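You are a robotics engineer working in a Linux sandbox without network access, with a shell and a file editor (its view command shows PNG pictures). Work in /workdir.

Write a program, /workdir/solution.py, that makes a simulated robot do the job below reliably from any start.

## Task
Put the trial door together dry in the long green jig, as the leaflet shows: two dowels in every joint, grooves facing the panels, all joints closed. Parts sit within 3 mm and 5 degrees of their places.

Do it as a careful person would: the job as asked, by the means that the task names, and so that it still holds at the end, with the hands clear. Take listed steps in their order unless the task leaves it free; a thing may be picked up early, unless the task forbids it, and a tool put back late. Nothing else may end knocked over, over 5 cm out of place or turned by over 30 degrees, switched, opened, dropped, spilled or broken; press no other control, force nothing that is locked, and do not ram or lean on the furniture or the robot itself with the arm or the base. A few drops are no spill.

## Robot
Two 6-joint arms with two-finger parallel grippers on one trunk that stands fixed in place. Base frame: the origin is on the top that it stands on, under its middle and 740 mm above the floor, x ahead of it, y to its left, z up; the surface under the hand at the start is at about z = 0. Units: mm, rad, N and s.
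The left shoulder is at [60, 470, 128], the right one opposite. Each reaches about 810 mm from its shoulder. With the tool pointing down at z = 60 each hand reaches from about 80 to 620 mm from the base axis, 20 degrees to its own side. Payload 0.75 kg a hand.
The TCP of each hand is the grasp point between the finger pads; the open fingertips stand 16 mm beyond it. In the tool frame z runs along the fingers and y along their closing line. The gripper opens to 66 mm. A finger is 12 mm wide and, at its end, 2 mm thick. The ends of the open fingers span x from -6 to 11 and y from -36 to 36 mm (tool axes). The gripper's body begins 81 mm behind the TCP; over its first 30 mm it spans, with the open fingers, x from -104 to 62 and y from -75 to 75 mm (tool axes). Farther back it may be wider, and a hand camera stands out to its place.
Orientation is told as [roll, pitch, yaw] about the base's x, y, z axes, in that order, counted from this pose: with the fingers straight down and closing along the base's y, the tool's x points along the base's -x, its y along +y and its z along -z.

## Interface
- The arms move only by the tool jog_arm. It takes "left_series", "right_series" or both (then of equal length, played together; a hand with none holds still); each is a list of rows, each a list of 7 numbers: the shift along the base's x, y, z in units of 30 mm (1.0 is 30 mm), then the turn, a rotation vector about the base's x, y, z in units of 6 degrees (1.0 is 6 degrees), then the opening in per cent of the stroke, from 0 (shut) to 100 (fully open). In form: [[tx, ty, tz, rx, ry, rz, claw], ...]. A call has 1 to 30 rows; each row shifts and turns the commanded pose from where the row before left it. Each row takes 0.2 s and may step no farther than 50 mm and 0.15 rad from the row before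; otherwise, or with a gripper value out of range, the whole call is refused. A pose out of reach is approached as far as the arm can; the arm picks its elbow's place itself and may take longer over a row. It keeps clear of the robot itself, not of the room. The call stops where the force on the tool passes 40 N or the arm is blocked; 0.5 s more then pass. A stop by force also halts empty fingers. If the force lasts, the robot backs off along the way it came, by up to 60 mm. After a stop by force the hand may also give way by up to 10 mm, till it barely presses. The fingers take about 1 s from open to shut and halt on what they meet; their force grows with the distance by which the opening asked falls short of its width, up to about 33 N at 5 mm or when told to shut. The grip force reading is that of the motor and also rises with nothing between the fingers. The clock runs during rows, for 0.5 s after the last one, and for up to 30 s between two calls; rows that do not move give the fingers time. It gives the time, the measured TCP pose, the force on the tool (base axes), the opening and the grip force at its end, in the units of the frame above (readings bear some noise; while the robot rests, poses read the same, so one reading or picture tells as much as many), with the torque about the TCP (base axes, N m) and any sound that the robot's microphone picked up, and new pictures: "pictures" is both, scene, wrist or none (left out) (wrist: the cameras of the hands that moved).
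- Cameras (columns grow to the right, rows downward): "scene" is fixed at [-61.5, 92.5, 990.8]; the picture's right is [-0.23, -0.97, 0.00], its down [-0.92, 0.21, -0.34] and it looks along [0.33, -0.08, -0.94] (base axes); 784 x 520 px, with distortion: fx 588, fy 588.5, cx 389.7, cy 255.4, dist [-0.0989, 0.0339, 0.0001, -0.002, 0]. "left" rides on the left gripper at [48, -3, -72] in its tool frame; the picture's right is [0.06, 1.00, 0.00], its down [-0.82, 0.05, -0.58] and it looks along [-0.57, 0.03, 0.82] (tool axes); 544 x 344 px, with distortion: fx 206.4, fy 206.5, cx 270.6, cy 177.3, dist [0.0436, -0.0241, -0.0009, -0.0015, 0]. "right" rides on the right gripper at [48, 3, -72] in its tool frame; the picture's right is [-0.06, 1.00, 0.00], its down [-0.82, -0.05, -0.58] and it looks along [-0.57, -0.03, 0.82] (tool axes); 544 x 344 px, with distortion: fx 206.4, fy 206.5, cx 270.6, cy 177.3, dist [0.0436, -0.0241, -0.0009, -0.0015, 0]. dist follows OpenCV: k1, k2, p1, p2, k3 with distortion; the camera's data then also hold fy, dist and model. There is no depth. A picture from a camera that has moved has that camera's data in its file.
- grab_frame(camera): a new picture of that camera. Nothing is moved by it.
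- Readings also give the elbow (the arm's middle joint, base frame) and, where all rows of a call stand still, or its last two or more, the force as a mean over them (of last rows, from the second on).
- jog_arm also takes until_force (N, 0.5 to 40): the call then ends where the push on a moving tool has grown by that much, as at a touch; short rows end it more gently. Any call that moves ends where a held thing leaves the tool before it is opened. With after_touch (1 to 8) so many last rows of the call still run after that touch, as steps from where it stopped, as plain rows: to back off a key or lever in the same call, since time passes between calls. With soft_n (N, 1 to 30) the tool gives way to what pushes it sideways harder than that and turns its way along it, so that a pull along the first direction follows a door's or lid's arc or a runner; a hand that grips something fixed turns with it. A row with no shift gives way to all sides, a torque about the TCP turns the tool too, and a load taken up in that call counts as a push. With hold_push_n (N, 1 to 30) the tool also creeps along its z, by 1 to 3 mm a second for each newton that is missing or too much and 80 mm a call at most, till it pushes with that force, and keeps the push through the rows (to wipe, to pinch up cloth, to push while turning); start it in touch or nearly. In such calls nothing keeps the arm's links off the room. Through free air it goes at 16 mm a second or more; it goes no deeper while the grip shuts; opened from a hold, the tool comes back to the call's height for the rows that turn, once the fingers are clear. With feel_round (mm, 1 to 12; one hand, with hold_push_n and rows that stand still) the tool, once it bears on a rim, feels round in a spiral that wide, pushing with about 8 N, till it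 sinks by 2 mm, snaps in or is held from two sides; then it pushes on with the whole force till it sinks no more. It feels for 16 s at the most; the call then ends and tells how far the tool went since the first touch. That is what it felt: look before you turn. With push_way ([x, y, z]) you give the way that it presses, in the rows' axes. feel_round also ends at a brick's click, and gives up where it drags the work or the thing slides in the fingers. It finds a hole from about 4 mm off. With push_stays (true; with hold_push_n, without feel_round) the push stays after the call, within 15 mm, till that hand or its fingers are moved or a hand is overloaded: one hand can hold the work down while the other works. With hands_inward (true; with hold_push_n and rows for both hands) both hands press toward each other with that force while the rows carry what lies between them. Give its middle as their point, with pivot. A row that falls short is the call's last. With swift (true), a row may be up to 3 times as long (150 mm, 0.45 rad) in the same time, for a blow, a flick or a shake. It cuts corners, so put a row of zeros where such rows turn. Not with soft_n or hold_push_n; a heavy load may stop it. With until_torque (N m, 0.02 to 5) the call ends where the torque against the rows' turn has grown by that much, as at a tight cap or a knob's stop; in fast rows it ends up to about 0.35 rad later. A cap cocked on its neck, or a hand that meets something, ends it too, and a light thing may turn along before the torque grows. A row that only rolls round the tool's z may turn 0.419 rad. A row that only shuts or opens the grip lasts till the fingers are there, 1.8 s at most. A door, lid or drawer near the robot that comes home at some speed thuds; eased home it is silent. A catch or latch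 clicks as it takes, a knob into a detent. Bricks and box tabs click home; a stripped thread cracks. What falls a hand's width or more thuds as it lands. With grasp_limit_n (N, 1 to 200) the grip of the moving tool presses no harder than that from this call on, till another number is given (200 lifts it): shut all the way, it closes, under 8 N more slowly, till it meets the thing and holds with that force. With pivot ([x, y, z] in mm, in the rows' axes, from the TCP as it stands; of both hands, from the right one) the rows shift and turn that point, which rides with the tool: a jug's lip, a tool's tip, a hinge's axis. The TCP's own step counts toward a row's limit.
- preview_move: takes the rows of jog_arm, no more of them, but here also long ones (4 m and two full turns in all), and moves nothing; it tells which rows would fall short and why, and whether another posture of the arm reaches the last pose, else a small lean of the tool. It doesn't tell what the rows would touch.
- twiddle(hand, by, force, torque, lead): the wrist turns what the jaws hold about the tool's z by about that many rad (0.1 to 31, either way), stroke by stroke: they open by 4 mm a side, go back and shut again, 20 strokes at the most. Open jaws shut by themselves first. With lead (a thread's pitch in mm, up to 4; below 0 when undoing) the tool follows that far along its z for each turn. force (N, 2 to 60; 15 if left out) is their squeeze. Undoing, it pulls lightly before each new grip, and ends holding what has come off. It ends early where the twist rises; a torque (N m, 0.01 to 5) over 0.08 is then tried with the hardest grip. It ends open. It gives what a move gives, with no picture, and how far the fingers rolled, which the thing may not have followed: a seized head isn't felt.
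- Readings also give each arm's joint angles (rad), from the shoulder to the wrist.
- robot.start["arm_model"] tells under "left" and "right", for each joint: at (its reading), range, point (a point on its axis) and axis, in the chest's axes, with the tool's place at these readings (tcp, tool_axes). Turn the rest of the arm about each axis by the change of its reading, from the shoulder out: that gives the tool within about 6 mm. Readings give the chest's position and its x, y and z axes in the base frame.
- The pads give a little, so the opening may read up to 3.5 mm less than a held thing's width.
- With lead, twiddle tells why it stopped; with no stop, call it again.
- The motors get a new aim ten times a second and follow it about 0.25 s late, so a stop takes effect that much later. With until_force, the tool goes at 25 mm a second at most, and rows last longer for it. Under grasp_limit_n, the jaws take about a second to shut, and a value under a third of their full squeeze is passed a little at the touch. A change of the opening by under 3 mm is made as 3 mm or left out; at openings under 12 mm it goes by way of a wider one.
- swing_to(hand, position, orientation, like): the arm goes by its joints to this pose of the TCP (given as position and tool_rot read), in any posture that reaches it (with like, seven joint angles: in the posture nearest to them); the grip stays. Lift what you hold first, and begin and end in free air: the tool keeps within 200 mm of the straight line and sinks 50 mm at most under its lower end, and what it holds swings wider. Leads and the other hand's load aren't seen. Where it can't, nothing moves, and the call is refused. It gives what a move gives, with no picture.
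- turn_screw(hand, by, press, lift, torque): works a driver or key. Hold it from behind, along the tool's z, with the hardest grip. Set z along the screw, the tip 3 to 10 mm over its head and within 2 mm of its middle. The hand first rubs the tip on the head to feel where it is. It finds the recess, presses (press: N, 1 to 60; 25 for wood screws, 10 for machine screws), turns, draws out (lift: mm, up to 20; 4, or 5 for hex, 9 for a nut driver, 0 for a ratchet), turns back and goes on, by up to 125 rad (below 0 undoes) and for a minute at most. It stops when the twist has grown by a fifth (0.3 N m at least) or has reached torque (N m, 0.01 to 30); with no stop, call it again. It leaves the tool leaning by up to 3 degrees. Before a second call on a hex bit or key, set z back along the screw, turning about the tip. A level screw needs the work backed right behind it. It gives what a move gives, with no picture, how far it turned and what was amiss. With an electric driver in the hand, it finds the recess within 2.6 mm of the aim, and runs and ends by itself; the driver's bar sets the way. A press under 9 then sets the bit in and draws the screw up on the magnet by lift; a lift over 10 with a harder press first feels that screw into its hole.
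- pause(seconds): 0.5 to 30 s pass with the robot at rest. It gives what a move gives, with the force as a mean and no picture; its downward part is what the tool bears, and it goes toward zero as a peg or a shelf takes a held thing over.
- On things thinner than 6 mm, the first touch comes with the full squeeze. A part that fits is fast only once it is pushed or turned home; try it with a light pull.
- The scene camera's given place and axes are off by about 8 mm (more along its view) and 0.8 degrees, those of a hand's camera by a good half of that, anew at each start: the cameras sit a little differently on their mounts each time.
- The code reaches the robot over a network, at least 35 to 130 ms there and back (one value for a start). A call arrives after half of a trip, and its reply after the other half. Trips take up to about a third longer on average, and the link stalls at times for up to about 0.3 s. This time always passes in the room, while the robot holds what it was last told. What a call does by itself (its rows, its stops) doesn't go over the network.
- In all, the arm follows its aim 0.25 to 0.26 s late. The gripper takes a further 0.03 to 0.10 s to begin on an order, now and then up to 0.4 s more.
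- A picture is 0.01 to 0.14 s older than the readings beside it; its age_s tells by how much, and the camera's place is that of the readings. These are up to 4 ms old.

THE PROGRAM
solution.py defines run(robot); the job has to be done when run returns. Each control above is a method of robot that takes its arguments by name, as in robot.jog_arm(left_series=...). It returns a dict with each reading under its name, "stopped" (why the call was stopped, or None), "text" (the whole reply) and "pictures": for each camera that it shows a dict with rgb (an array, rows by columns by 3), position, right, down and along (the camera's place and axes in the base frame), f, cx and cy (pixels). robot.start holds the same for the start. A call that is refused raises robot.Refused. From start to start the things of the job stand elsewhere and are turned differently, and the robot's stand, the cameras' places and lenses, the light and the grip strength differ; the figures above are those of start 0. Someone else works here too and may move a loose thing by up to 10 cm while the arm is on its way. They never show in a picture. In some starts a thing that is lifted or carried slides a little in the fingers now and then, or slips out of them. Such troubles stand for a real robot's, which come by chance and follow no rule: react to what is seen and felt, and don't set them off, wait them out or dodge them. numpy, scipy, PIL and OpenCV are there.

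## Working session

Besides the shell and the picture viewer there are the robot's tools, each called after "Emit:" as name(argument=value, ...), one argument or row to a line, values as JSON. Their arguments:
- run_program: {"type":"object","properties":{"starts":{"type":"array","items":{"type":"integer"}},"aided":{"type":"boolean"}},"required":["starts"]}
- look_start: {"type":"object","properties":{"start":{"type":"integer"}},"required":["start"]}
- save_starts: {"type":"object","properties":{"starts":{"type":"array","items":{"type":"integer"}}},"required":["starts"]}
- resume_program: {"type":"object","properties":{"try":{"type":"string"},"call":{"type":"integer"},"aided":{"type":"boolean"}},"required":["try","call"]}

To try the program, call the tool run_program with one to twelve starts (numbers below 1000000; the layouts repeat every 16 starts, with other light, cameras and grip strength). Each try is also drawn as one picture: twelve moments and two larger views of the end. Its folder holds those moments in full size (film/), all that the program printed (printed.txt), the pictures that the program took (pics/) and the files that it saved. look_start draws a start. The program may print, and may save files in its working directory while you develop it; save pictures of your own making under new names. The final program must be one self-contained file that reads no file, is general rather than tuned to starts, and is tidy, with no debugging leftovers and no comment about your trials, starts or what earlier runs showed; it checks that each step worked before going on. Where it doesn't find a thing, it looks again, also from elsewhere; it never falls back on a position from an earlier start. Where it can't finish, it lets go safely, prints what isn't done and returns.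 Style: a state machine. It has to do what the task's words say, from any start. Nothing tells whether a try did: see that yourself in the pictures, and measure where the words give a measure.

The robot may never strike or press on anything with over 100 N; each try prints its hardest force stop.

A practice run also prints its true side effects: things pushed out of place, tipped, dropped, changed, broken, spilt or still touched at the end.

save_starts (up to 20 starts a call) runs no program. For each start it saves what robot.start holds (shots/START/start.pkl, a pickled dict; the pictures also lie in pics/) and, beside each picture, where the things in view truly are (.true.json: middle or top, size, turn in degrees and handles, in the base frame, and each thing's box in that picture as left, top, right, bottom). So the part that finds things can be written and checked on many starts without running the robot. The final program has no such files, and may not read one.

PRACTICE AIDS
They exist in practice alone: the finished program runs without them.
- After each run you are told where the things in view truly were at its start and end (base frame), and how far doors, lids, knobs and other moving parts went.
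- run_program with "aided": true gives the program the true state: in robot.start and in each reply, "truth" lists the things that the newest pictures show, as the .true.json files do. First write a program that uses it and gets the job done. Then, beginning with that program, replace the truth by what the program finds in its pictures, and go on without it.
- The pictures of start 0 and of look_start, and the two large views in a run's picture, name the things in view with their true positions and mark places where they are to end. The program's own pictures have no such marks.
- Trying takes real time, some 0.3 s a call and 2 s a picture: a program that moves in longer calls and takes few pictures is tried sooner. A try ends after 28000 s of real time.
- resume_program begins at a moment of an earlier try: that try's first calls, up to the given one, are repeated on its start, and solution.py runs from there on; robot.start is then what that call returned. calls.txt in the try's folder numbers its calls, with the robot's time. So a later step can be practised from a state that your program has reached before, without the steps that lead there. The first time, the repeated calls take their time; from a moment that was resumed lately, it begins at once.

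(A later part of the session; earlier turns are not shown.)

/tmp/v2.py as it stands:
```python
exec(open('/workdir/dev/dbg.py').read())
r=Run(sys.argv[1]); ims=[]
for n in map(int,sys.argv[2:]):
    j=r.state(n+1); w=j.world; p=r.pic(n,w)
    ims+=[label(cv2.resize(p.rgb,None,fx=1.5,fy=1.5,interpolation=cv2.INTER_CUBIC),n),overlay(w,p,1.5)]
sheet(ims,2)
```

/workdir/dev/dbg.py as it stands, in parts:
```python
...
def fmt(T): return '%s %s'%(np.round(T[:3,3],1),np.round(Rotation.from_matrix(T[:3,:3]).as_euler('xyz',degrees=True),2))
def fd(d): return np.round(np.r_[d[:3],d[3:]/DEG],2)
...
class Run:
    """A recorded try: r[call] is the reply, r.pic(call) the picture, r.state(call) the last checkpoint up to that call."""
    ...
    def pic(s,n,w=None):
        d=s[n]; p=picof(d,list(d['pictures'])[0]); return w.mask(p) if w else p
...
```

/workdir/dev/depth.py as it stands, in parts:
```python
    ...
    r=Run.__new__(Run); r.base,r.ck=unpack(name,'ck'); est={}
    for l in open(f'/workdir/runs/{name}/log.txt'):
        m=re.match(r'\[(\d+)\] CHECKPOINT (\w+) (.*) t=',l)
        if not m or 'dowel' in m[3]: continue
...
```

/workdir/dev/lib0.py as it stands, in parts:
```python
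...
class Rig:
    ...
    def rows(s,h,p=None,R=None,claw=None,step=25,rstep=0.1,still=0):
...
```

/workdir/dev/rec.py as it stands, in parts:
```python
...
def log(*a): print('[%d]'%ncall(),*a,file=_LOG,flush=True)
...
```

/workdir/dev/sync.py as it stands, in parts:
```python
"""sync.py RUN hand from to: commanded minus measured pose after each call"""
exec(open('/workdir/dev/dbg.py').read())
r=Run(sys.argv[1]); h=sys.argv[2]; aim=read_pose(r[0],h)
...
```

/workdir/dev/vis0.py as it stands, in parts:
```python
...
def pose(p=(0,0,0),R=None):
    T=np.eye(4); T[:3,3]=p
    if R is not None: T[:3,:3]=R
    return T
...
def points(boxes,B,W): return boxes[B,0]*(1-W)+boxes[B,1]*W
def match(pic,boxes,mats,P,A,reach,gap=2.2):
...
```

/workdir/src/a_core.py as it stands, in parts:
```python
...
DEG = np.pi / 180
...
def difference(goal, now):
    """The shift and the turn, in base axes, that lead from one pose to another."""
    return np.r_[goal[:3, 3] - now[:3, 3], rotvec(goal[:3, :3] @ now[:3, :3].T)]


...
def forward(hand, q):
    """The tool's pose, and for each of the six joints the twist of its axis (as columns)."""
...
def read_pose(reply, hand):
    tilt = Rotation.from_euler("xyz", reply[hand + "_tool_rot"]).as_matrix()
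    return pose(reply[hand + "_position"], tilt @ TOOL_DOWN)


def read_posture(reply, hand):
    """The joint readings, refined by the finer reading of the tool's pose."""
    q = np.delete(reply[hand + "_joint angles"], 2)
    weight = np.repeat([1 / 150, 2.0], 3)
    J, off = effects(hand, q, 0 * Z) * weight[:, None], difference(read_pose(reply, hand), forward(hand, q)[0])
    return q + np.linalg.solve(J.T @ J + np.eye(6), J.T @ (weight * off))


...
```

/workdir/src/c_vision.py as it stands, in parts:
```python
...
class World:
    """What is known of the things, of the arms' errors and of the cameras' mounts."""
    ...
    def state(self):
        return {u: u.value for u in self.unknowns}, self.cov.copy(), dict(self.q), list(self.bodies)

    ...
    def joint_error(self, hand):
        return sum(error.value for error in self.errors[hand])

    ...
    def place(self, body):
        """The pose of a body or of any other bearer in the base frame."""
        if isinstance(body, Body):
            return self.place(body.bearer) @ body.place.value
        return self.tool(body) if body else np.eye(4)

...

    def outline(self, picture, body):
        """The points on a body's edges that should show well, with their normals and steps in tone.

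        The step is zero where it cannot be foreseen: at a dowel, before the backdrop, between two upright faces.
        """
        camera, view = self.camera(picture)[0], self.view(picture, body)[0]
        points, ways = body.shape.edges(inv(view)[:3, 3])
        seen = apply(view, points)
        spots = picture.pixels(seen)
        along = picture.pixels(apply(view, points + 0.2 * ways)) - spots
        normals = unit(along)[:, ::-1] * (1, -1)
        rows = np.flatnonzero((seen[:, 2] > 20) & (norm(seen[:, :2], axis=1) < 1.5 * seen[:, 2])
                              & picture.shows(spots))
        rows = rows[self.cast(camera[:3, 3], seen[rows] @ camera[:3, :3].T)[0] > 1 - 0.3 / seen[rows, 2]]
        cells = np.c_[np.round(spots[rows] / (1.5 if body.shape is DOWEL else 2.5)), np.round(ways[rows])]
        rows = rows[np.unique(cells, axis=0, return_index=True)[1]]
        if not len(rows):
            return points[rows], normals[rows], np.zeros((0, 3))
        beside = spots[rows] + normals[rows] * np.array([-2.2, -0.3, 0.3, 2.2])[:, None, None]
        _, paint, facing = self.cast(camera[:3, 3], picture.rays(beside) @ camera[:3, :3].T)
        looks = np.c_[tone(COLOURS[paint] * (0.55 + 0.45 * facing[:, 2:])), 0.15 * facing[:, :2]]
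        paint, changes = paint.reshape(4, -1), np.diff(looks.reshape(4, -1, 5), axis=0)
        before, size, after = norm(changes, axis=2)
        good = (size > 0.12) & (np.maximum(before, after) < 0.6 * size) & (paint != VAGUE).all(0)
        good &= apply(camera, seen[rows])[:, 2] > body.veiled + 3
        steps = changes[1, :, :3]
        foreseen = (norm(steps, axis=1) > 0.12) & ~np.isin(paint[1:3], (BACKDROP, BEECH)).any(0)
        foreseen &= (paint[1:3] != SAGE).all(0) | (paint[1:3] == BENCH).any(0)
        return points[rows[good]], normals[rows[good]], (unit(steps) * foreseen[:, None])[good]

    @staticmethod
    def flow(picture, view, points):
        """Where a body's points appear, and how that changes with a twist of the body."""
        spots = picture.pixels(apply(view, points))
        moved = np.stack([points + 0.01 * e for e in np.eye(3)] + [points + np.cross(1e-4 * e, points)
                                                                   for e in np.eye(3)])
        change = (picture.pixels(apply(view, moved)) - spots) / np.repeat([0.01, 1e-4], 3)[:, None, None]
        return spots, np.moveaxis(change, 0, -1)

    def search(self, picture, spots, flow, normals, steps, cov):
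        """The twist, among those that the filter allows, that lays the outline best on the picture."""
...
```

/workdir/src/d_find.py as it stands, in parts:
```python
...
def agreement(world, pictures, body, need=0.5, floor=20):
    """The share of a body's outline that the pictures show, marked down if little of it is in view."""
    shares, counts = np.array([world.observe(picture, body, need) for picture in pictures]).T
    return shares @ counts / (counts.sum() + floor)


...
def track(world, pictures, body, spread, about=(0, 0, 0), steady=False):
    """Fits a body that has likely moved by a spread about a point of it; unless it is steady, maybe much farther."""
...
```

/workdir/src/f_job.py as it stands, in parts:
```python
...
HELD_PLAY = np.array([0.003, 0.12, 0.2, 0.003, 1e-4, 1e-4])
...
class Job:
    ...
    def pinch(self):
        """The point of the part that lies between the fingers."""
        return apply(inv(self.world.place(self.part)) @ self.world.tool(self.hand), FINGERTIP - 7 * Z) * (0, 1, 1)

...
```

```bash
cd /workdir && sed -n 1,40p src/b_shapes.py && dev/lr 071_start127 628 650 && python3 /tmp/v2.py 071_start127 642 && cp pics/a.png /tmp/a1.png; grep -n "hoist right stile" -A6 runs/059_start87/log.txt
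```

```text
# ------------------------------------------------------------------------------------ shapes
# A shape's origin is the middle of its underside: x is through the door, y along it and z up.

THICK, WIDE, GROOVE_DEEP = 12.0, 42.0, 5.0
RAIL_LONG, RAIL_HIGH, UPRIGHT_LONG = 346.0, 42.0, 180.0
PANEL_THICK, PANEL_WIDE, PANEL_HIGH = 5.0, 118.0, 189.0
DOWEL_THICK, DOWEL_LONG = 6.0, 35.0
JOINTS, HOLES = (152.0, 0.0, -152.0), (10.0, -10.0)
RAIL_BORE, UPRIGHT_BORE = 15.0, 21.0
JIG_PLATE, JIG_FLOOR, JIG_TOP = 9.0, 12.0, 36.0
HOLDER_FLOOR, HOLDER_TOP = 5.0, 36.0
RACK_TOP, RACK_FLOOR, RACK_PITCH = 20.0, 8.0, 28.0

BENCH, WOOD, GREEN, WHITE, GREY, SAGE, HOLE, BEECH, VAGUE, BACKDROP = range(10)
COLOURS = np.array([(165, 125, 95), (195, 142, 80), (110, 150, 115), (240, 232, 222), (160, 152, 145),
                    (145, 170, 130), (40, 30, 20), (230, 190, 140), (0, 0, 0), (165, 125, 95)], float)


def box(paint, x, y, z):
    """Each extent is a pair of limits, or one number for a half width about zero."""
    return np.array([np.sort(e) if np.ndim(e) else (-e, e) for e in (x, y, z)], float).T, paint


def hole(y, z):
    return y, z - 0.05, z + 0.05, DOWEL_THICK / 2, HOLE


class Shape:
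    """Boxes and upright cylinders (y, bottom, top, radius, paint), with points along their edges."""

    def __init__(self, paint, boxes=(), pegs=()):
        self.paint, self.boxes, self.pegs = paint, list(boxes), list(pegs)
        limits = [b for b, _ in boxes] + [box(0, r, (y - r, y + r), (a, b))[0] for y, a, b, r, _ in pegs]
        self.limits = np.array([np.min(limits, (0, 1)), np.max(limits, (0, 1))])
        self.size = self.limits[1] - self.limits[0]
        self.footprint = np.ptp([b for b, p in boxes if p == paint] or limits, (0, 1))[:2]
        self.corners = np.stack(np.meshgrid(*self.limits.T), -1).reshape(-1, 3)
        points, ways = [], []
        for (low, high), _ in boxes:
            for axis in range(3):
[630] look [0.79 0.23 0.68 0.82 0. 0.77]
[630] look load 0.91
[630] seen [ 0.19 -1.04 -0.62 -0.16 -0.18 0.12]
[630] ## release left panel t=1472
[632] ## check left panel t=1476
[634] look [0.77 0.32 0.92 0.94 0. 0.76 0.94]
[634] look door 0.94
[634] RESULT left panel [ 0.25 -0.53 -0.78 -0.14 0.04 -0.34] 0.94 -0.2
[634] ## choose left panel t=1476
[634] grip left 28 0 0 14.3 79
[634] ## reach left stile t=1476
[637] look [0.65 0.51]
[637] look part 0.96
[637] ## grasp left stile t=1487
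[639] width 10.8 32.6
[639] ## hoist left stile t=1491
[642] look [0.42 0. ]
[642] wider 42.0 25 0.83
[642] look load 0.83
[642] held 55 [ 1.29 1.18 -19.54 0.11 -0.45 0.01]
[642] ## carry left stile t=1495
[644] watch right 180 45 82 12
[648] look [0.74 0.77 0.71 0.36 0.7 0.94]
[648] look load 0.9
[648] held [ 1.22 1.37 -19.09 0.23 -0.41 -0.1 ]
[648] ## slide left stile t=1511
[649] nudge [ 0.49 1.32 -0.49 -0.15 0.23 -0.03]
648:[532] CHECKPOINT hoist right stile t=1343
649-[535]   look [0.56 0.76]
650-[535]     wider 42.0 5 0.18
651-[535]   look load 0.18
652-[535] CHECKPOINT 
653-[535]   held 190 [ 0.    0.24 -0.1  -0.1  -0.    0.  ]
654-[535] CHECKPOINT carry right stile t=1348
```

```bash
cd /workdir && python3 /tmp/v2.py 059_start87 530 535 ; grep -n "reach right stile" -A8 runs/059_start87/log.txt; ls pics/a.png
```

```text
641:[522] CHECKPOINT reach right stile t=1310
642-[528]   look [0.67 0.74]
643-[528]     wider 42.0 5 0.55
644-[528]   look part 0.55
645-[528] CHECKPOINT 
646-[528] CHECKPOINT grasp right stile t=1336
647-[532]   width 11.2 22.0
648-[532] CHECKPOINT hoist right stile t=1343
649-[535]   look [0.56 0.76]Traceback (most recent call last):
  File "/tmp/v2.py", line 4, in <module>
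    j=r.state(n+1); w=j.world; p=r.pic(n,w)
                                 ~~~~~^^^^^
  File "<string>", line 43, in pic
IndexError: list index out of range
ls: cannot access 'pics/a.png': No such file or directory
```

```bash
cd /workdir && python3 /tmp/v2.py 059_start87 528 535 ; ls pics/a.png
```

```text
pics/a.png
```

View /workdir/pics/a.png

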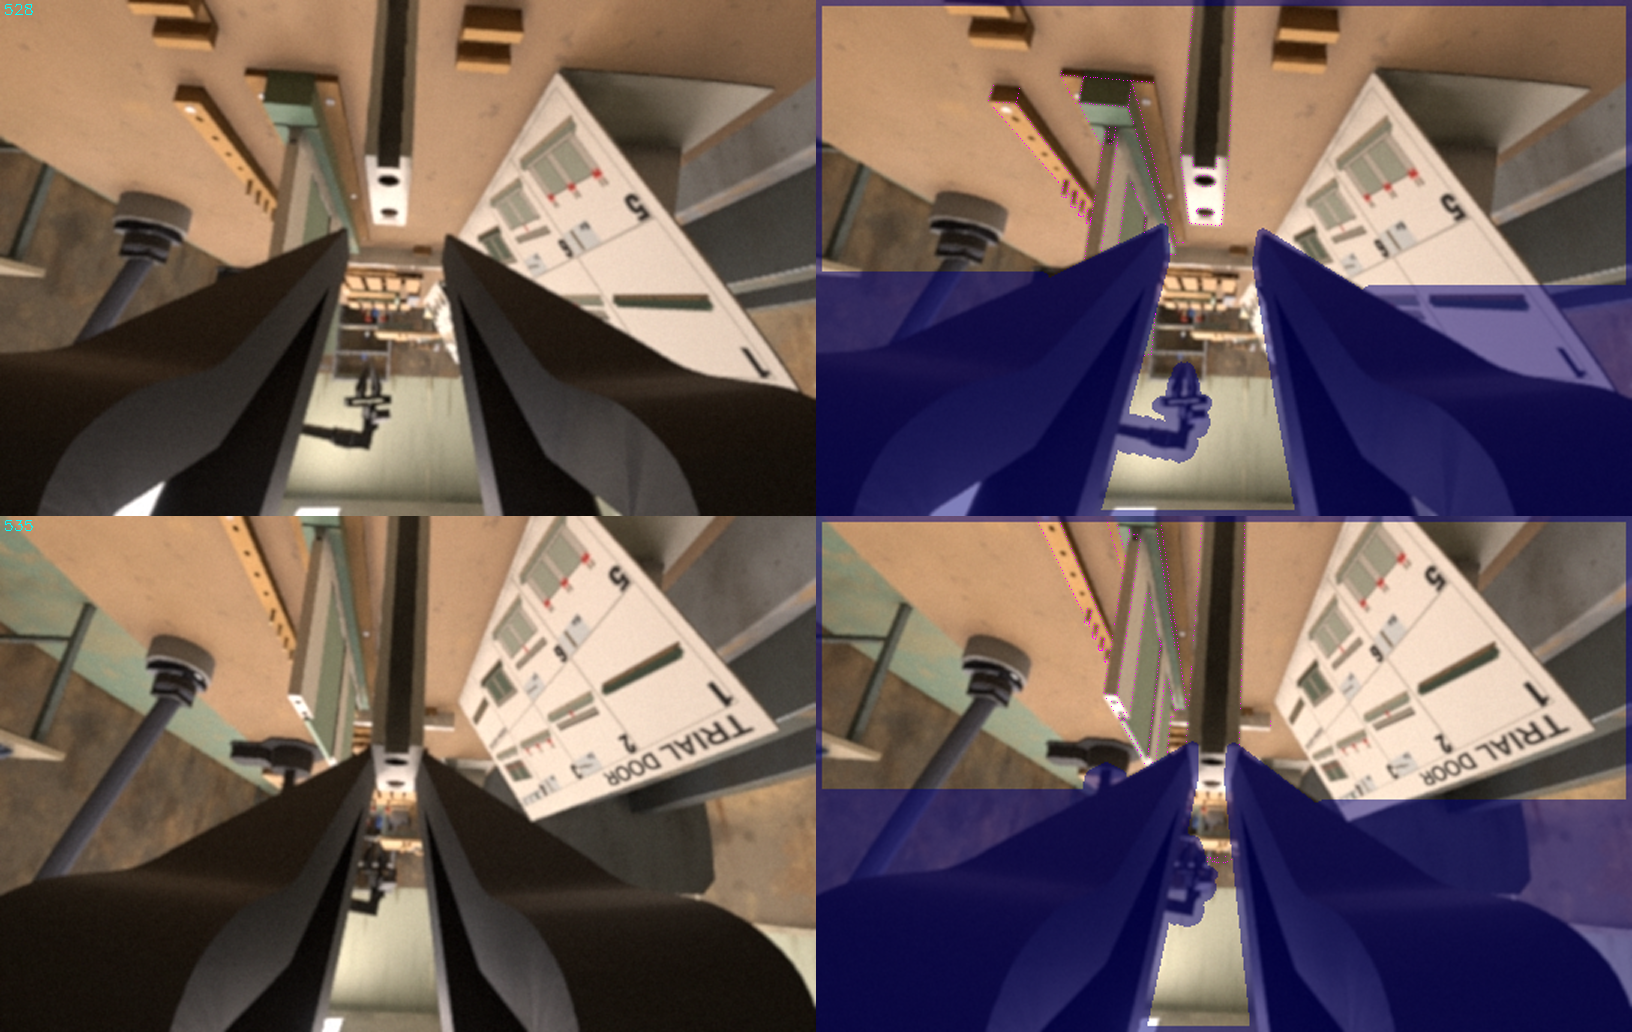

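```bash
cd /workdir && cat dev/par2 && cat > dev/own.py <<'EOF'
"""own.py RUN...: own-camera looks at uprights (reach, hoist) under several rules for foreseen steps"""
exec(open('/workdir/dev/dbg.py').read())
import re,inspect,textwrap
src=open('/workdir/src/c_vision.py').read()
body=textwrap.dedent(src[src.index('    def outline('):src.index('    @staticmethod\n    def flow')])
def variant(rule):
    g={}; exec(body.replace("    return points[rows[good]]","    foreseen &= %s\n    return points[rows[good]]"%rule),globals(),g); return g['outline']
V=[variant(r) for r in ('True','norm(seen[rows],axis=1)>100','norm(seen[rows],axis=1)>150','norm(seen[rows],axis=1)>200')]
for name in sys.argv[1:]:
    r=Run(name); cur=None
    for l in open(f'/workdir/runs/{name}/log.txt'):
        m=re.match(r'\[(\d+)\] CHECKPOINT (\w+) (.*) t=',l)
        if m: cur=int(m[1]),m[2],m[3]; continue
        m=re.match(r'\[(\d+)\]\s+look (load|part) ',l)
        if not m or cur[1] not in('reach','hoist') or not re.search('stile|muntin',cur[2]) or 'dowel' in cur[2]: continue
        n=int(m[1]); out=[]
        for v in V:
            World.outline=v
            j=r.state(cur[0]); w=j.world; p=r.pic(n,w)
            for b in (j.jig,j.rack): agreement(w,[p],b)
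            before=j.part.place.value
            if cur[1]=='hoist': s=track(w,[p],j.part,HELD_PLAY*2,j.pinch())
            else: s=track(w,[p],j.part,(0.3, 0.3, 0.05, 3e-4, 0.001, 0.002))
            top=pose(180*Z); d=fd(difference(inv(top)@inv(before)@j.part.place.value@top,np.eye(4)))
            out.append('%.2f %5.1f %5.1f %4.1f |'%(s,*d[1:4]))
        print(name[:3],name[9:],cur[2].replace(' ','_'),cur[1],n,*out,flush=True)
EOF
time timeout 570 dev/par2 dev/own.py 059_start87 071_start127 069_start106 069_start98 071_start121 071_start115 066_start85 066_start90 > /tmp/own.txt; sort -k3,4 /tmp/own.txt
```

```text
#!/bin/bash
# par2 script args... : splits the args over two cores
export OMP_NUM_THREADS=1 OPENBLAS_NUM_THREADS=1
s=$1; shift
python3 $s $(printf '%s\n' "$@" | awk 'NR%2') > /tmp/o1 2>&1 & python3 $s $(printf '%s\n' "$@" | awk 'NR%2==0') > /tmp/o2 2>&1; wait; cat /tmp/o1 /tmp/o2
059 87 left_stile hoist 324 0.62   0.1  -0.0 -0.4 | 0.84   0.1  -0.1 -0.4 | 0.85   0.1  -0.1 -0.4 | 0.84   0.1  -0.1 -0.4 |
066 85 left_stile hoist 309 0.68   0.2  -0.1 -0.3 | 0.87   0.3  -0.2 -0.3 | 0.90   0.3  -0.2 -0.3 | 0.90   0.3  -0.2 -0.3 |
066 90 left_stile hoist 514 0.69   0.1   0.1 -0.3 | 0.90   0.0   0.1 -0.2 | 0.90   0.1   0.1 -0.2 | 0.90   0.1   0.1 -0.2 |
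069 106 left_stile hoist 600 0.77  -0.1 -13.3  0.1 | 0.94  -0.0 -13.4  0.0 | 0.88  -0.5 -12.7  0.2 | 0.94  -0.0 -13.4  0.0 |
069 98 left_stile hoist 621 0.64  -0.0   0.0 -0.3 | 0.86  -0.1   0.0  0.1 | 0.85  -0.1   0.0 -0.3 | 0.86  -0.1   0.1  0.1 |
071 115 left_stile hoist 558 0.57   0.0   0.2  0.1 | 0.74   0.1   0.1  0.1 | 0.91   0.1   0.1  0.2 | 0.92   0.1   0.2  0.1 |
071 121 left_stile hoist 564 0.61   0.1   0.4 -0.2 | 0.81  -0.2   0.6 -0.1 | 0.85  -0.1   0.6 -0.1 | 0.85  -0.1   0.6 -0.1 |
071 127 left_stile hoist 642 0.84  -0.2 -21.0 -0.1 | 0.89  -0.2 -21.0 -0.1 | 0.63  -0.8 -19.2 -0.0 | 0.62  -2.3 -14.8  0.3 |
059 87 left_stile reach 318 0.93   0.3  -0.1  0.0 | 0.93   0.3  -0.1  0.0 | 0.93   0.3  -0.1  0.0 | 0.93   0.3  -0.1  0.0 |
066 85 left_stile reach 304 0.87   0.0  -0.1  0.0 | 0.87   0.0  -0.1  0.0 | 0.87   0.0  -0.0  0.0 | 0.87   0.0  -0.1  0.0 |
066 90 left_stile reach 509 0.93   0.3   0.0 -0.0 | 0.93   0.3   0.0 -0.0 | 0.93   0.3   0.0 -0.0 | 0.93   0.3   0.0  0.0 |
069 106 left_stile reach 593 0.92   0.1  -0.1  0.0 | 0.92   0.1  -0.1  0.0 | 0.92   0.1  -0.1  0.0 | 0.91   0.1  -0.1  0.0 |
069 98 left_stile reach 616 0.88   0.2  -0.1  0.0 | 0.88   0.2  -0.1  0.0 | 0.87   0.2  -0.1  0.0 | 0.86   0.2  -0.1  0.0 |
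071 115 left_stile reach 550 0.75   0.3   0.1  0.0 | 0.77   0.3   0.1  0.0 | 0.89   0.4   0.0  0.0 | 0.88   0.4   0.0  0.0 |
071 121 left_stile reach 559 0.89   0.2  -0.1  0.0 | 0.89   0.2  -0.1  0.0 | 0.89   0.2  -0.1  0.0 | 0.90   0.2  -0.1  0.0 |
071 127 left_stile reach 637 0.96   0.2  -0.0  0.0 | 0.96   0.2  -0.0  0.0 | 0.96   0.2  -0.0  0.0 | 0.96   0.2   0.0  0.0 |
059 87 muntin hoist 417 0.87  -0.2   0.1 -0.1 | 0.87  -0.2   0.1 -0.1 | 0.86  -0.2   0.1 -0.1 | 0.87  -0.2   0.1 -0.1 |
066 85 muntin hoist 400 0.97  -0.8   0.1  0.1 | 0.97  -0.8   0.1  0.1 | 0.97  -0.8   0.1  0.1 | 0.97  -0.8   0.1  0.1 |
066 90 muntin hoist 404 0.95  -0.4   0.2 -0.3 | 0.96  -0.4   0.2 -0.3 | 0.95  -0.4   0.2 -0.3 | 0.96  -0.4   0.2 -0.3 |
069 106 muntin hoist 447 0.94  -0.1   0.5 -0.3 | 0.95  -0.2   0.5 -0.3 | 0.94  -0.2   0.5 -0.3 | 0.94  -0.1   0.5 -0.3 |
069 98 muntin hoist 451 0.96  -0.4   0.1 -0.1 | 0.96  -0.4   0.1 -0.1 | 0.96  -0.4   0.1 -0.1 | 0.96  -0.4   0.1 -0.1 |
071 115 muntin hoist 448 0.95  -0.4  -0.2  0.1 | 0.96  -0.4  -0.2  0.2 | 0.96  -0.4  -0.2  0.2 | 0.96  -0.5  -0.2  0.2 |
071 121 muntin hoist 457 0.95  -0.2   0.0 -0.3 | 0.95  -0.2   0.0 -0.3 | 0.95  -0.2   0.0 -0.3 | 0.95  -0.2   0.0 -0.3 |
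071 127 muntin hoist 481 0.91  -0.2   0.1 -0.3 | 0.93  -0.2   0.1 -0.3 | 0.93  -0.2   0.1 -0.3 | 0.93  -0.2   0.1 -0.3 |
059 87 muntin reach 412 0.97  -0.2   0.1  0.0 | 0.97  -0.2   0.1  0.0 | 0.97  -0.2   0.1  0.0 | 0.97  -0.2   0.1  0.0 |
066 85 muntin reach 394 0.97  -0.3   0.1  0.0 | 0.97  -0.3   0.1  0.0 | 0.97  -0.2   0.1  0.0 | 0.97  -0.2   0.1  0.0 |
066 90 muntin reach 399 0.97  -0.2   0.0 -0.0 | 0.97  -0.2   0.0 -0.0 | 0.97  -0.2   0.0 -0.0 | 0.97  -0.2   0.0 -0.0 |
069 106 muntin reach 415 0.97  -0.1  -0.0 -0.0 | 0.97  -0.1  -0.0 -0.0 | 0.97  -0.1  -0.0 -0.0 | 0.97  -0.1  -0.0 -0.0 |
069 106 muntin reach 440 0.97  -0.1   0.1 -0.0 | 0.97  -0.1   0.1 -0.0 | 0.97  -0.1   0.1 -0.0 | 0.97  -0.1   0.1 -0.0 |
069 98 muntin reach 445 0.96  -0.1   0.1  0.0 | 0.96  -0.1   0.1  0.0 | 0.96  -0.1   0.1  0.0 | 0.96  -0.1   0.1  0.0 |
071 115 muntin reach 443 0.97  -0.2   0.0  0.0 | 0.98  -0.2   0.1  0.0 | 0.98  -0.2   0.1 -0.0 | 0.98  -0.2   0.0 -0.0 |
071 121 muntin reach 447 0.97  -0.1   0.0 -0.0 | 0.97  -0.1   0.0 -0.0 | 0.97  -0.1   0.0 -0.0 | 0.97  -0.1   0.0 -0.0 |
071 127 muntin reach 474 0.95  -0.1   0.2 -0.0 | 0.95  -0.1   0.2 -0.0 | 0.95  -0.1   0.1 -0.0 | 0.94  -0.1   0.1 -0.0 |
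059 87 right_stile hoist 535 0.29  -0.0   0.0  0.0 | 0.57  -0.2  -0.8 -0.6 | 0.85  -0.1  -0.7 -0.8 | 0.85  -0.1  -0.7 -0.8 |
066 85 right_stile hoist 560 0.13  -0.0   0.0  0.0 | 0.24  -0.0   0.0  0.0 | 0.95  -0.4   1.0 -0.9 | 0.95  -0.4   1.0 -0.9 |
066 90 right_stile hoist 322 0.22   0.0   0.0 -0.0 | 0.98  -0.1   0.4 -0.4 | 0.98  -0.1   0.4 -0.4 | 0.98  -0.1   0.4 -0.4 |
069 106 right_stile hoist 323 0.15  -0.0   0.0 -0.0 | 0.94  -0.3   0.2 -0.7 | 0.99  -0.3   0.2 -0.7 | 0.99  -0.3   0.2 -0.7 |
069 98 right_stile hoist 354 0.13   0.0   0.0 -0.0 | 0.95  -0.2   0.6 -0.3 | 0.95  -0.2   0.6 -0.3 | 0.95  -0.2   0.6 -0.3 |
071 115 right_stile hoist 311 0.14  -0.0   0.0  0.0 | 0.96  -0.1   0.3 -0.5 | 0.96  -0.1   0.3 -0.5 | 0.96  -0.1   0.3 -0.5 |
071 121 right_stile hoist 322 0.19  -0.0   0.0  0.0 | 0.68  -0.0   0.3  0.0 | 0.96   0.0   0.3  0.0 | 0.96   0.0   0.3  0.0 |
071 127 right_stile hoist 338 0.22  -0.0   0.0  0.0 | 0.38  -0.0   0.0  0.0 | 0.95  -0.1   0.5 -0.4 | 0.94  -0.1   0.5 -0.4 |
059 87 right_stile reach 528 0.55  -1.7   0.3 -0.0 | 0.77  -0.8   0.4 -0.0 | 0.94  -1.0   0.4 -0.1 | 0.94  -1.0   0.4 -0.1 |
066 85 right_stile reach 555 0.61  -0.2   0.3  0.0 | 0.61  -0.2   0.3  0.0 | 0.96  -0.3   0.3 -0.0 | 0.96  -0.3   0.3 -0.0 |
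066 90 right_stile reach 316 0.60  -0.4   0.3 -0.0 | 0.96  -0.7   0.4 -0.0 | 0.96  -0.7   0.4 -0.0 | 0.96  -0.7   0.4 -0.0 |
069 106 right_stile reach 315 0.58  -0.4   0.3 -0.0 | 0.96  -0.7   0.3 -0.0 | 0.97  -0.7   0.3 -0.0 | 0.97  -0.7   0.3 -0.0 |
069 98 right_stile reach 330 0.54  -0.2   0.6 -0.0 | 0.95  -0.5   0.6 -0.0 | 0.94  -0.5   0.6 -0.0 | 0.94  -0.5   0.6 -0.0 |
069 98 right_stile reach 347 0.59  -0.0   0.5 -0.0 | 0.93  -0.3   0.5 -0.0 | 0.94  -0.3   0.5 -0.0 | 0.94  -0.3   0.5 -0.0 |
071 115 right_stile reach 306 0.58  -0.2   0.4 -0.0 | 0.90  -0.5   0.4 -0.0 | 0.91  -0.5   0.4 -0.0 | 0.91  -0.5   0.4 -0.0 |
071 121 right_stile reach 299 0.55  -0.3   0.4 -0.0 | 0.78  -0.4   0.4 -0.0 | 0.99  -0.5   0.4 -0.0 | 0.99  -0.5   0.4 -0.0 |
071 121 right_stile reach 316 0.53  -0.2   0.4 -0.0 | 0.80  -0.3   0.4 -0.0 | 0.99  -0.4   0.5 -0.0 | 0.99  -0.4   0.5 -0.0 |
071 127 right_stile reach 315 0.51  -0.2   0.3 -0.0 | 0.59  -0.3   0.3 -0.0 | 0.80  -1.2   0.2 -0.0 | 0.87  -1.2   0.2 -0.0 |
071 127 right_stile reach 332 0.51  -0.1   0.4 -0.1 | 0.59  -0.2   0.4 -0.1 | 0.94  -0.3   0.5 -0.1 | 0.93  -0.3   0.4 -0.1 |
real	0m47.208s
user	1m28.738s
sys	0m3.187s
```

```bash
cd /workdir && cat /tmp/br.py; python3 /tmp/br.py 066_start95 071_start125 059_start73 066_start94 2>&1 | cut -c1-220; dev/lr 066_start95 34 46
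```

```text
exec(open('/workdir/dev/dbg.py').read())
import re
for name in sys.argv[1:]:
    r=Run(name); L=open(f'/workdir/runs/{name}/log.txt').read()
    a=int(re.search(r'\[(\d+)\] CHECKPOINT grasp bottom',L)[1]); b=int(re.search(r'\[(\d+)\] CHECKPOINT hoist bottom',L)[1])
    j=r.state(a); w=j.world; h=j.hand; goal=w.place(j.part)@j.piece.grip
    print(name,h,'goal',fmt(goal),'q',inverse(h,goal)/DEG)
    for n in range(a,b+1):
        d=r[n]; w.moved(h,read_posture(d,h)); print(n,d['call'],len(d['args'].get(h+'_series',[])),fd(difference(w.tool(h)@pose(FINGERTIP),goal@pose(FINGERTIP))),(w.q[h]+w.joint_error(h)-inverse(h,goal))/DEG,d[h+'_ft_force'],[l[:60] for l in extra(d['text'])][:1])
066_start95 left goal [382.7 243.7  51.5] [179.06  -0.08 179.21] q [ 35.41  15.23 104.89  -0.84  60.48  35.04]
34 grab_frame 0 [-5.07  1.37 53.47  0.55 -1.01 -0.22] [ 0.84 -5.49 -3.34 -1.05  8.36  0.89] [0.8, 0.0, 2.3] ['taken']
35 jog_arm 11 [-5.78  1.39  8.74  0.87 -0.93 -0.45] [ 1.02 -1.86  0.89 -1.42  0.75  1.25] [-0.1, -0.8, 2.5] []
36 jog_arm 5 [-4.65  0.23  7.52  0.66 -1.42 -0.29] [ 1.12 -1.8   1.07 -1.57  0.01  1.62] [-0.6, 0.6, 1.1] []
37 jog_arm 6 [-4.65  1.99  8.66  0.88 -1.07 -0.12] [ 0.9  -1.82  0.86 -1.51  0.65  1.51] [-4.8, 1.5, 0.8] []
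38 jog_arm 5 [-3.2   0.97  7.15  0.44 -1.64 -0.12] [ 0.88 -1.84  1.2  -1.52 -0.4   1.53] [2.7, -2.0, 1.3] []
39 jog_arm 6 [-5.04  1.96  7.65  0.94 -1.24 -0.14] [ 1.02 -1.84  1.11 -1.7   0.32  1.72] [-3.9, 2.0, 0.0] []
40 jog_arm 6 [-3.5   0.81 10.34  0.79 -1.16 -0.17] [ 0.93 -1.79  0.43 -1.5   0.91  1.48] [-6.0, 4.2, -1.3] []
41 jog_arm 3 [-3.49  1.18 10.51  0.79 -1.04 -0.18] [ 0.84 -1.78  0.39 -1.41  1.04  1.33] [-6.4, 3.7, 0.6] []
071_start125 left goal [386.1 246.7  51.1] [179.57   0.02 179.89] q [ 34.59  15.24 104.96  -0.42  60.02  34.69]
33 grab_frame 0 [-4.73  0.3  51.99  1.08 -1.39 -0.2 ] [ 1.29 -5.26 -3.36 -1.78  8.14  1.7 ] [1.2, -0.6, 2.7] ['taken']
34 jog_arm 11 [-4.    0.4   7.11  1.18 -1.65 -0.3 ] [ 1.34 -1.64  0.93 -2.22  0.1   2.15] [1.2, -0.6, 3.6] []
35 jog_arm 6 [-3.2   1.24  7.9   1.61 -1.69 -0.21] [ 1.38 -1.54  0.62 -2.62  0.54  2.46] [-5.6, 3.6, 0.4] []
36 jog_arm 6 [-2.75  0.8   5.86  1.41 -2.12 -0.23] [ 1.44 -1.54  1.07 -2.76 -0.37  2.6 ] [1.2, -1.6, 2.1] []
37 jog_arm 6 [-2.5   0.4   6.31  1.21 -2.   -0.11] [ 1.34 -1.53  0.94 -2.48 -0.29  2.47] [-5.8, 3.4, -0.9] []
38 jog_arm 6 [-3.94  0.51  6.47  1.18 -1.54 -0.11] [ 1.29 -1.53  0.9  -2.14  0.1   2.24] [-4.2, 2.7, -0.6] []
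39 jog_arm 6 [-1.67  0.24  8.63  1.5  -1.74 -0.  ] [ 1.33 -1.37  0.21 -2.56  0.68  2.58] [-6.2, 3.3, -0.4] []
40 jog_arm 3 [-1.15  0.4   8.72  1.34 -1.72 -0.07] [ 1.19 -1.38  0.19 -2.4   0.61  2.29] [-1.4, 0.6, 1.7] []
059_start73 left goal [381.6 242.9  52.2] [179.73  -0.22 179.52] q [ 35.28  14.95 105.15  -0.11  60.23  34.86]
34 grab_frame 0 [-5.5   1.5  53.2   0.96 -1.28 -0.54] [ 1.14 -5.53 -3.26 -1.63  8.33  1.18] [0.8, -0.1, 3.7] ['taken']
35 jog_arm 11 [-3.31  0.29  7.76  1.02 -1.43 -0.02] [ 1.16 -1.53  0.61 -1.91  0.39  2.08] [1.3, -1.0, 2.5] []
36 jog_arm 5 [-2.18  0.19  6.64  0.85 -1.92  0.14] [ 1.16 -1.57  0.91 -2.1  -0.35  2.35] [0.7, -1.7, 2.3] []
37 jog_arm 6 [-2.87  0.32  7.54  0.95 -1.62  0.06] [ 1.16 -1.57  0.72 -1.98  0.14  2.2 ] [-6.2, 3.4, -0.7] []
38 jog_arm 5 [-2.1   0.26  6.49  0.86 -1.92  0.1 ] [ 1.15 -1.55  0.91 -2.11 -0.38  2.31] [1.3, -1.5, 0.9] []
39 jog_arm 6 [-2.57  0.35  6.55  0.97 -1.86  0.11] [ 1.21 -1.56  0.91 -2.17 -0.25  2.4 ] [-5.3, 3.6, -1.6] []
40 jog_arm 6 [-3.45  0.06  7.46  1.1  -1.62  0.2 ] [ 1.3  -1.56  0.72 -2.11  0.22  2.54] [-4.0, 4.3, -0.7] []
41 jog_arm 3 [-3.16  0.17  7.77  1.1  -1.62  0.09] [ 1.26 -1.56  0.65 -2.12  0.28  2.4 ] [-7.0, 3.7, 0.8] []
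066_start94 left goal [453.4  33.4  47.7] [176.59   3.24 104.64] q [ 48.52  51.82  41.91  -1.6   81.84 -26.58]
37 grab_frame 0 [-7.38 -0.18 53.93 -0.67 -0.93 -0.18] [ 0.67 -3.54 -3.53 -0.28  5.96  0.31] [-7.5, 10.7, -1.2] ['taken']
38 jog_arm 11 [-7.53  0.78  6.12 -0.51 -0.87 -0.33] [ 0.63 -3.29  5.13 -0.36 -2.79  0.42] [-1.2, 2.4, 1.1] []
39 jog_arm 7 [-6.77  1.85 -0.9  -0.33 -1.25 -0.31] [ 0.66 -3.28  6.49 -0.79 -4.26  0.57] [-6.6, 8.0, -2.0] []
40 jog_arm 7 [-6.67  1.44 -2.01 -0.66 -1.14 -0.24] [ 0.56 -3.32  6.77 -0.49 -4.68  0.53] [-5.9, 7.4, -2.6] []
41 jog_arm 7 [-7.07  1.97 -6.54 -0.63 -1.12 -0.34] [ 0.56 -3.3   7.61 -0.49 -5.51  0.45] [-0.2, 0.5, -1.4] []
42 jog_arm 8 [-7.75  3.18 -8.03 -0.45 -0.99 -0.24] [ 0.54 -3.4   8.07 -0.52 -5.65  0.54] [-2.7, 3.9, -3.4] []
43 jog_arm 8 [-7.92  3.8  -9.55 -0.35 -0.97 -0.22] [ 0.53 -3.4   8.36 -0.57 -5.85  0.57] [-4.4, 4.8, -2.6] []
44 jog_arm 3 [-7.44  3.87 -8.49 -0.62 -0.73 -0.13] [ 0.36 -3.42  8.18 -0.2  -5.7   0.42] [-4.3, 5.4, -0.1] []
[34] look [0.71 0. ]
[34] look part 0.91
[34] ## grasp bottom rail t=98
[41] width 11.3 22.1
[41] ## hoist bottom rail t=112
[44] look [0.77 0. ]
[44] look load 0.84
[44] held 160 [ -0.04 -3.59 -10.23 -0.19 -0.35 0.06]
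[44] ## carry bottom rail t=117
[46] watch right 180 57 72 12
```

```bash
cd /workdir && cat dev/sync.py; cat > /tmp/br2.py <<'EOF'
exec(open('/workdir/dev/dbg.py').read())
for name in sys.argv[1:]:
    r=Run(name)
    for n in sorted(r.ck)[:12]:
        j=r.state(n); d=r[n]
        for h in ('left',):
            print(name,n,j.state,h,'aim-meas',fd(difference(j.rig.arms[h].aim,read_pose(d,h))),'aim-fk',fd(difference(j.rig.arms[h].aim,forward(h,read_posture(d,h))[0])),'q',(j.world.q[h]-read_posture(d,h))/DEG,'err',j.world.joint_error(h)/DEG, j.part and fmt(j.world.place(j.part)))
EOF
python3 /tmp/br2.py 066_start95 | cut -c1-330; sed -n 60,163p src/a_core.py
```

```text
"""sync.py RUN hand from to: commanded minus measured pose after each call"""
exec(open('/workdir/dev/dbg.py').read())
r=Run(sys.argv[1]); h=sys.argv[2]; aim=read_pose(r[0],h)
for n in range(1,int(sys.argv[4])+1):
    c,k,d=r.R[n]
    if c=='swing_to' and k['hand']==h: aim=pose(k['position'],Rotation.from_euler('xyz',k['orientation']).as_matrix()@TOOL_DOWN)
    rows=k.get(h+'_series',[])
    for row in rows: aim=shifted(aim,np.array(row[:6])*ROW_UNITS)
    if c!='grab_frame' and n>=int(sys.argv[3]):
        print(n,c[:3],k.get('hand','')[:1],len(rows),len(k.get(OTHER[h]+'_series',[])),'t=%.1f'%d['time_s'],fd(difference(aim,read_pose(d,h))),(inverse(h,aim)-read_posture(d,h))/DEG,[l[:100] for l in extra(d['text'])])
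066_start95 0 survey left aim-meas [0. 0. 0. 0. 0. 0.] aim-fk [-0.05 -0.06 -0.06 -0.01 -0.01  0.01] q [0. 0. 0. 0. 0. 0.] err [0. 0. 0. 0. 0. 0.] None
066_start95 32 reach left aim-meas [ 2.23 -0.76 -0.95  0.66 -0.93 -0.09] aim-fk [ 2.03 -0.79 -1.04  0.65 -0.96 -0.07] q [0. 0. 0. 0. 0. 0.] err [ 1.1   0.54 -0.53 -1.45 -2.54  0.71] [374.9 244.3   6.7] [ 0.08 -0.94 89.39]
066_start95 34 grasp left aim-meas [ 5.4  -2.5  -7.69 -0.73  0.77  0.44] aim-fk [ 5.31 -2.47 -7.74 -0.74  0.75  0.45] q [0. 0. 0. 0. 0. 0.] err [ 1.13  0.54 -0.58 -1.36 -2.52  0.78] [374.6 244.6   6.5] [ 0.08 -0.94 89.21]
066_start95 41 hoist left aim-meas [ 7.77 -3.39 -6.38 -1.19  0.48  0.37] aim-fk [ 7.75 -3.46 -6.34 -1.17  0.48  0.38] q [0. 0. 0. 0. 0. 0.] err [ 1.12  0.55 -0.56 -1.42 -2.52  0.73] [374.7 246.4   6.6] [ 0.08 -1.74 89.05]
066_start95 44 carry left aim-meas [ 5.91  0.18 -2.76 -1.48  0.45  0.18] aim-fk [ 5.74  0.27 -2.78 -1.48  0.43  0.19] q [0. 0. 0. 0. 0. 0.] err [ 1.14  0.54 -0.56 -1.42 -2.53  0.7 ] [372.  245.7 174.6] [-2.07 -2.92 88.95]
066_start95 50 poise left aim-meas [ 0.73 -0.81 16.66 -1.65 -1.06 -0.  ] aim-fk [ 0.72 -0.92 16.69 -1.64 -1.05  0.02] q [0. 0. 0. 0. 0. 0.] err [ 1.09  0.53 -0.58 -1.39 -2.56  0.75] [320.5  -3.2  58.5] [-1.11 -0.01 -0.63]
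066_start95 55 lower left aim-meas [ 0.36 -1.94 17.07 -1.74 -0.84 -0.01] aim-fk [ 0.31 -1.87 17.06 -1.76 -0.85 -0.01] q [0. 0. 0. 0. 0. 0.] err [ 1.1   0.51 -0.59 -1.39 -2.52  0.76] [325.8  -3.7  41.3] [-0.02 -0.22 -0.66]
066_start95 57 push left aim-meas [ 0.27 -0.65  4.82 -0.46 -0.1  -0.02] aim-fk [ 0.15 -0.36  4.8  -0.49 -0.11 -0.02] q [0. 0. 0. 0. 0. 0.] err [ 1.1   0.53 -0.58 -1.41 -2.52  0.75] [324.6  -1.7  24.4] [ 1.53  0.52 -0.64]
066_start95 63 release left aim-meas [ 1.67 -2.86 17.19 -1.7  -0.93  0.  ] aim-fk [ 1.45 -2.51 17.1  -1.76 -0.96  0.01] q [0. 0. 0. 0. 0. 0.] err [ 1.08  0.52 -0.58 -1.49 -2.51  0.78] [325.7  -5.3  10.6] [-0.58 -0.05 -0.73]
066_start95 65 check left aim-meas [ 1.04  0.19 25.52 -2.21 -1.39 -0.13] aim-fk [ 0.92  0.31 25.49 -2.22 -1.41 -0.12] q [0. 0. 0. 0. 0. 0.] err [ 1.1   0.54 -0.57 -1.47 -2.52  0.76] [325.6  -3.6  12.4] [ 0.05  0.11 -0.73]
066_start95 67 reach left aim-meas [ 1.04  0.19 25.52 -2.21 -1.39 -0.13] aim-fk [ 0.92  0.31 25.49 -2.22 -1.41 -0.12] q [0. 0. 0. 0. 0. 0.] err [ 1.11  0.46 -0.58 -1.51 -2.46  0.75] [227.8 151.7   7.8] [-0.05 -0.14 -0.71]
066_start95 69 grasp left aim-meas [-0.64 -0.83 11.1  -2.01 -1.03 -0.01] aim-fk [-0.72 -0.69 11.08 -2.03 -1.03 -0.  ] q [0. 0. 0. 0. 0. 0.] err [ 1.07  0.55 -0.54 -1.56 -2.5   0.75] [227.7 151.8   7.7] [-0.18 -0.11 -0.71]
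    return max(norm(a[:3, 3] - b[:3, 3]), 220 * np.arccos(np.clip(cosine, -1, 1)))


def shifted(T, d):
    """The pose that has this difference from another."""
    return pose(T[:3, 3] + d[:3], rot(d[3:]) @ T[:3, :3])


def straight(start, goal, step):
    """Poses along the straight way to a goal, at most a step apart."""
    count = int(span(goal, start) / step) + 1
    return [shifted(start, difference(goal, start) * (k + 1) / count) for k in range(count)]


def unit(v):
    return v / (norm(v, axis=-1, keepdims=True) + 1e-12)


def box_distance(points, half):
    """How far points lie outside a box round the origin; below zero inside it."""
    outside = np.abs(points) - half
    return norm(np.maximum(outside, 0), axis=-1) + np.minimum(outside.max(-1), 0)


def raised(T, height):
    return pose(height * Z) @ T


HALF_TURN = turn(Z * np.pi)

# -------------------------------------------------------------------------------- kinematics

SIDE = {"left": 1, "right": -1}
OTHER = {"left": "right", "right": "left"}
TOOL_DOWN = np.diag([-1.0, 1.0, -1.0])
UPPER_ARM, FOREARM, HAND = np.array([60.0, 0, 300]), 300.0, 199.7


def shoulder(hand):
    return np.array([60.0, 470 * SIDE[hand], 128])


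def forward(hand, q):
    """The tool's pose, and for each of the six joints the twist of its axis (as columns)."""
    roll = -SIDE[hand] * Z
    links = (0 * Z, UPPER_ARM, FOREARM * Z, 0 * Z, 0 * Z, HAND * Z)
    point, R, points, axes = shoulder(hand), np.eye(3), [], []
    for axis, angle, link in zip((roll, Y, Y, roll, Y, roll), q, links):
        points.append(point)
        axes.append(R @ axis)
        R = R @ rot(axis * angle)
        point = point + R @ link
    return pose(point, R), np.c_[np.cross(points, axes), axes].T


def effects(hand, q, point):
    """The shift of a point that rides with the tool, and the turn, that each joint gives (as columns)."""
    tool, axes = forward(hand, q)
    return adjoint(pose(-apply(tool, point))) @ axes


def inverse(hand, T):
    """Joint angles for a tool pose, elbow up; the arm is stretched toward what it cannot reach."""
    sign, upper = -SIDE[hand], norm(UPPER_ARM)
    wrist = T[:3, 3] - HAND * T[:3, 2] - shoulder(hand)
    bend = np.arccos(np.clip((wrist @ wrist - upper**2 - FOREARM**2) / (2 * upper * FOREARM), -1, 1))
    waist = np.arctan2(wrist[1], wrist[0])
    lean = np.arctan2(norm(wrist[:2]), wrist[2])
    lean -= np.arctan2(FOREARM * np.sin(bend), upper + FOREARM * np.cos(bend))
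    crank = np.arctan2(UPPER_ARM[0], UPPER_ARM[2])
    R = (rot(Z * waist) @ rot(Y * (lean + bend))).T @ T[:3, :3]
    return np.array([sign * waist, lean - crank, bend + crank, sign * np.arctan2(R[1, 2], R[0, 2]),
                     np.arccos(np.clip(R[2, 2], -1, 1)), sign * np.arctan2(R[2, 1], -R[2, 0])])


def elbow(hand, q):
    return shoulder(hand) + rot(-SIDE[hand] * Z * q[0]) @ rot(Y * q[1]) @ UPPER_ARM


def comfortable(hand, q, spare=0.0):
    """Whether a posture has so many degrees of travel to spare, and its elbow keeps off the wall on the left."""
    low, high = np.array([(26, -120, 15, -165), (150, 120, 121, 165)])
    within = (q[2:] / DEG > low + spare) & (q[2:] / DEG < high - spare)
    return within.all() and elbow(hand, q)[1] < 502


def read_pose(reply, hand):
    tilt = Rotation.from_euler("xyz", reply[hand + "_tool_rot"]).as_matrix()
    return pose(reply[hand + "_position"], tilt @ TOOL_DOWN)


def read_posture(reply, hand):
    """The joint readings, refined by the finer reading of the tool's pose."""
    q = np.delete(reply[hand + "_joint angles"], 2)
    weight = np.repeat([1 / 150, 2.0], 3)
    J, off = effects(hand, q, 0 * Z) * weight[:, None], difference(read_pose(reply, hand), forward(hand, q)[0])
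    return q + np.linalg.solve(J.T @ J + np.eye(6), J.T @ (weight * off))


def pointing(heading, tilt=0.0):
    """The tool's axes when its camera looks toward a heading and the fingers are tilted that way too."""
    return rot(Z * heading * DEG) @ rot(-Y * tilt * DEG) @ TOOL_DOWN
```

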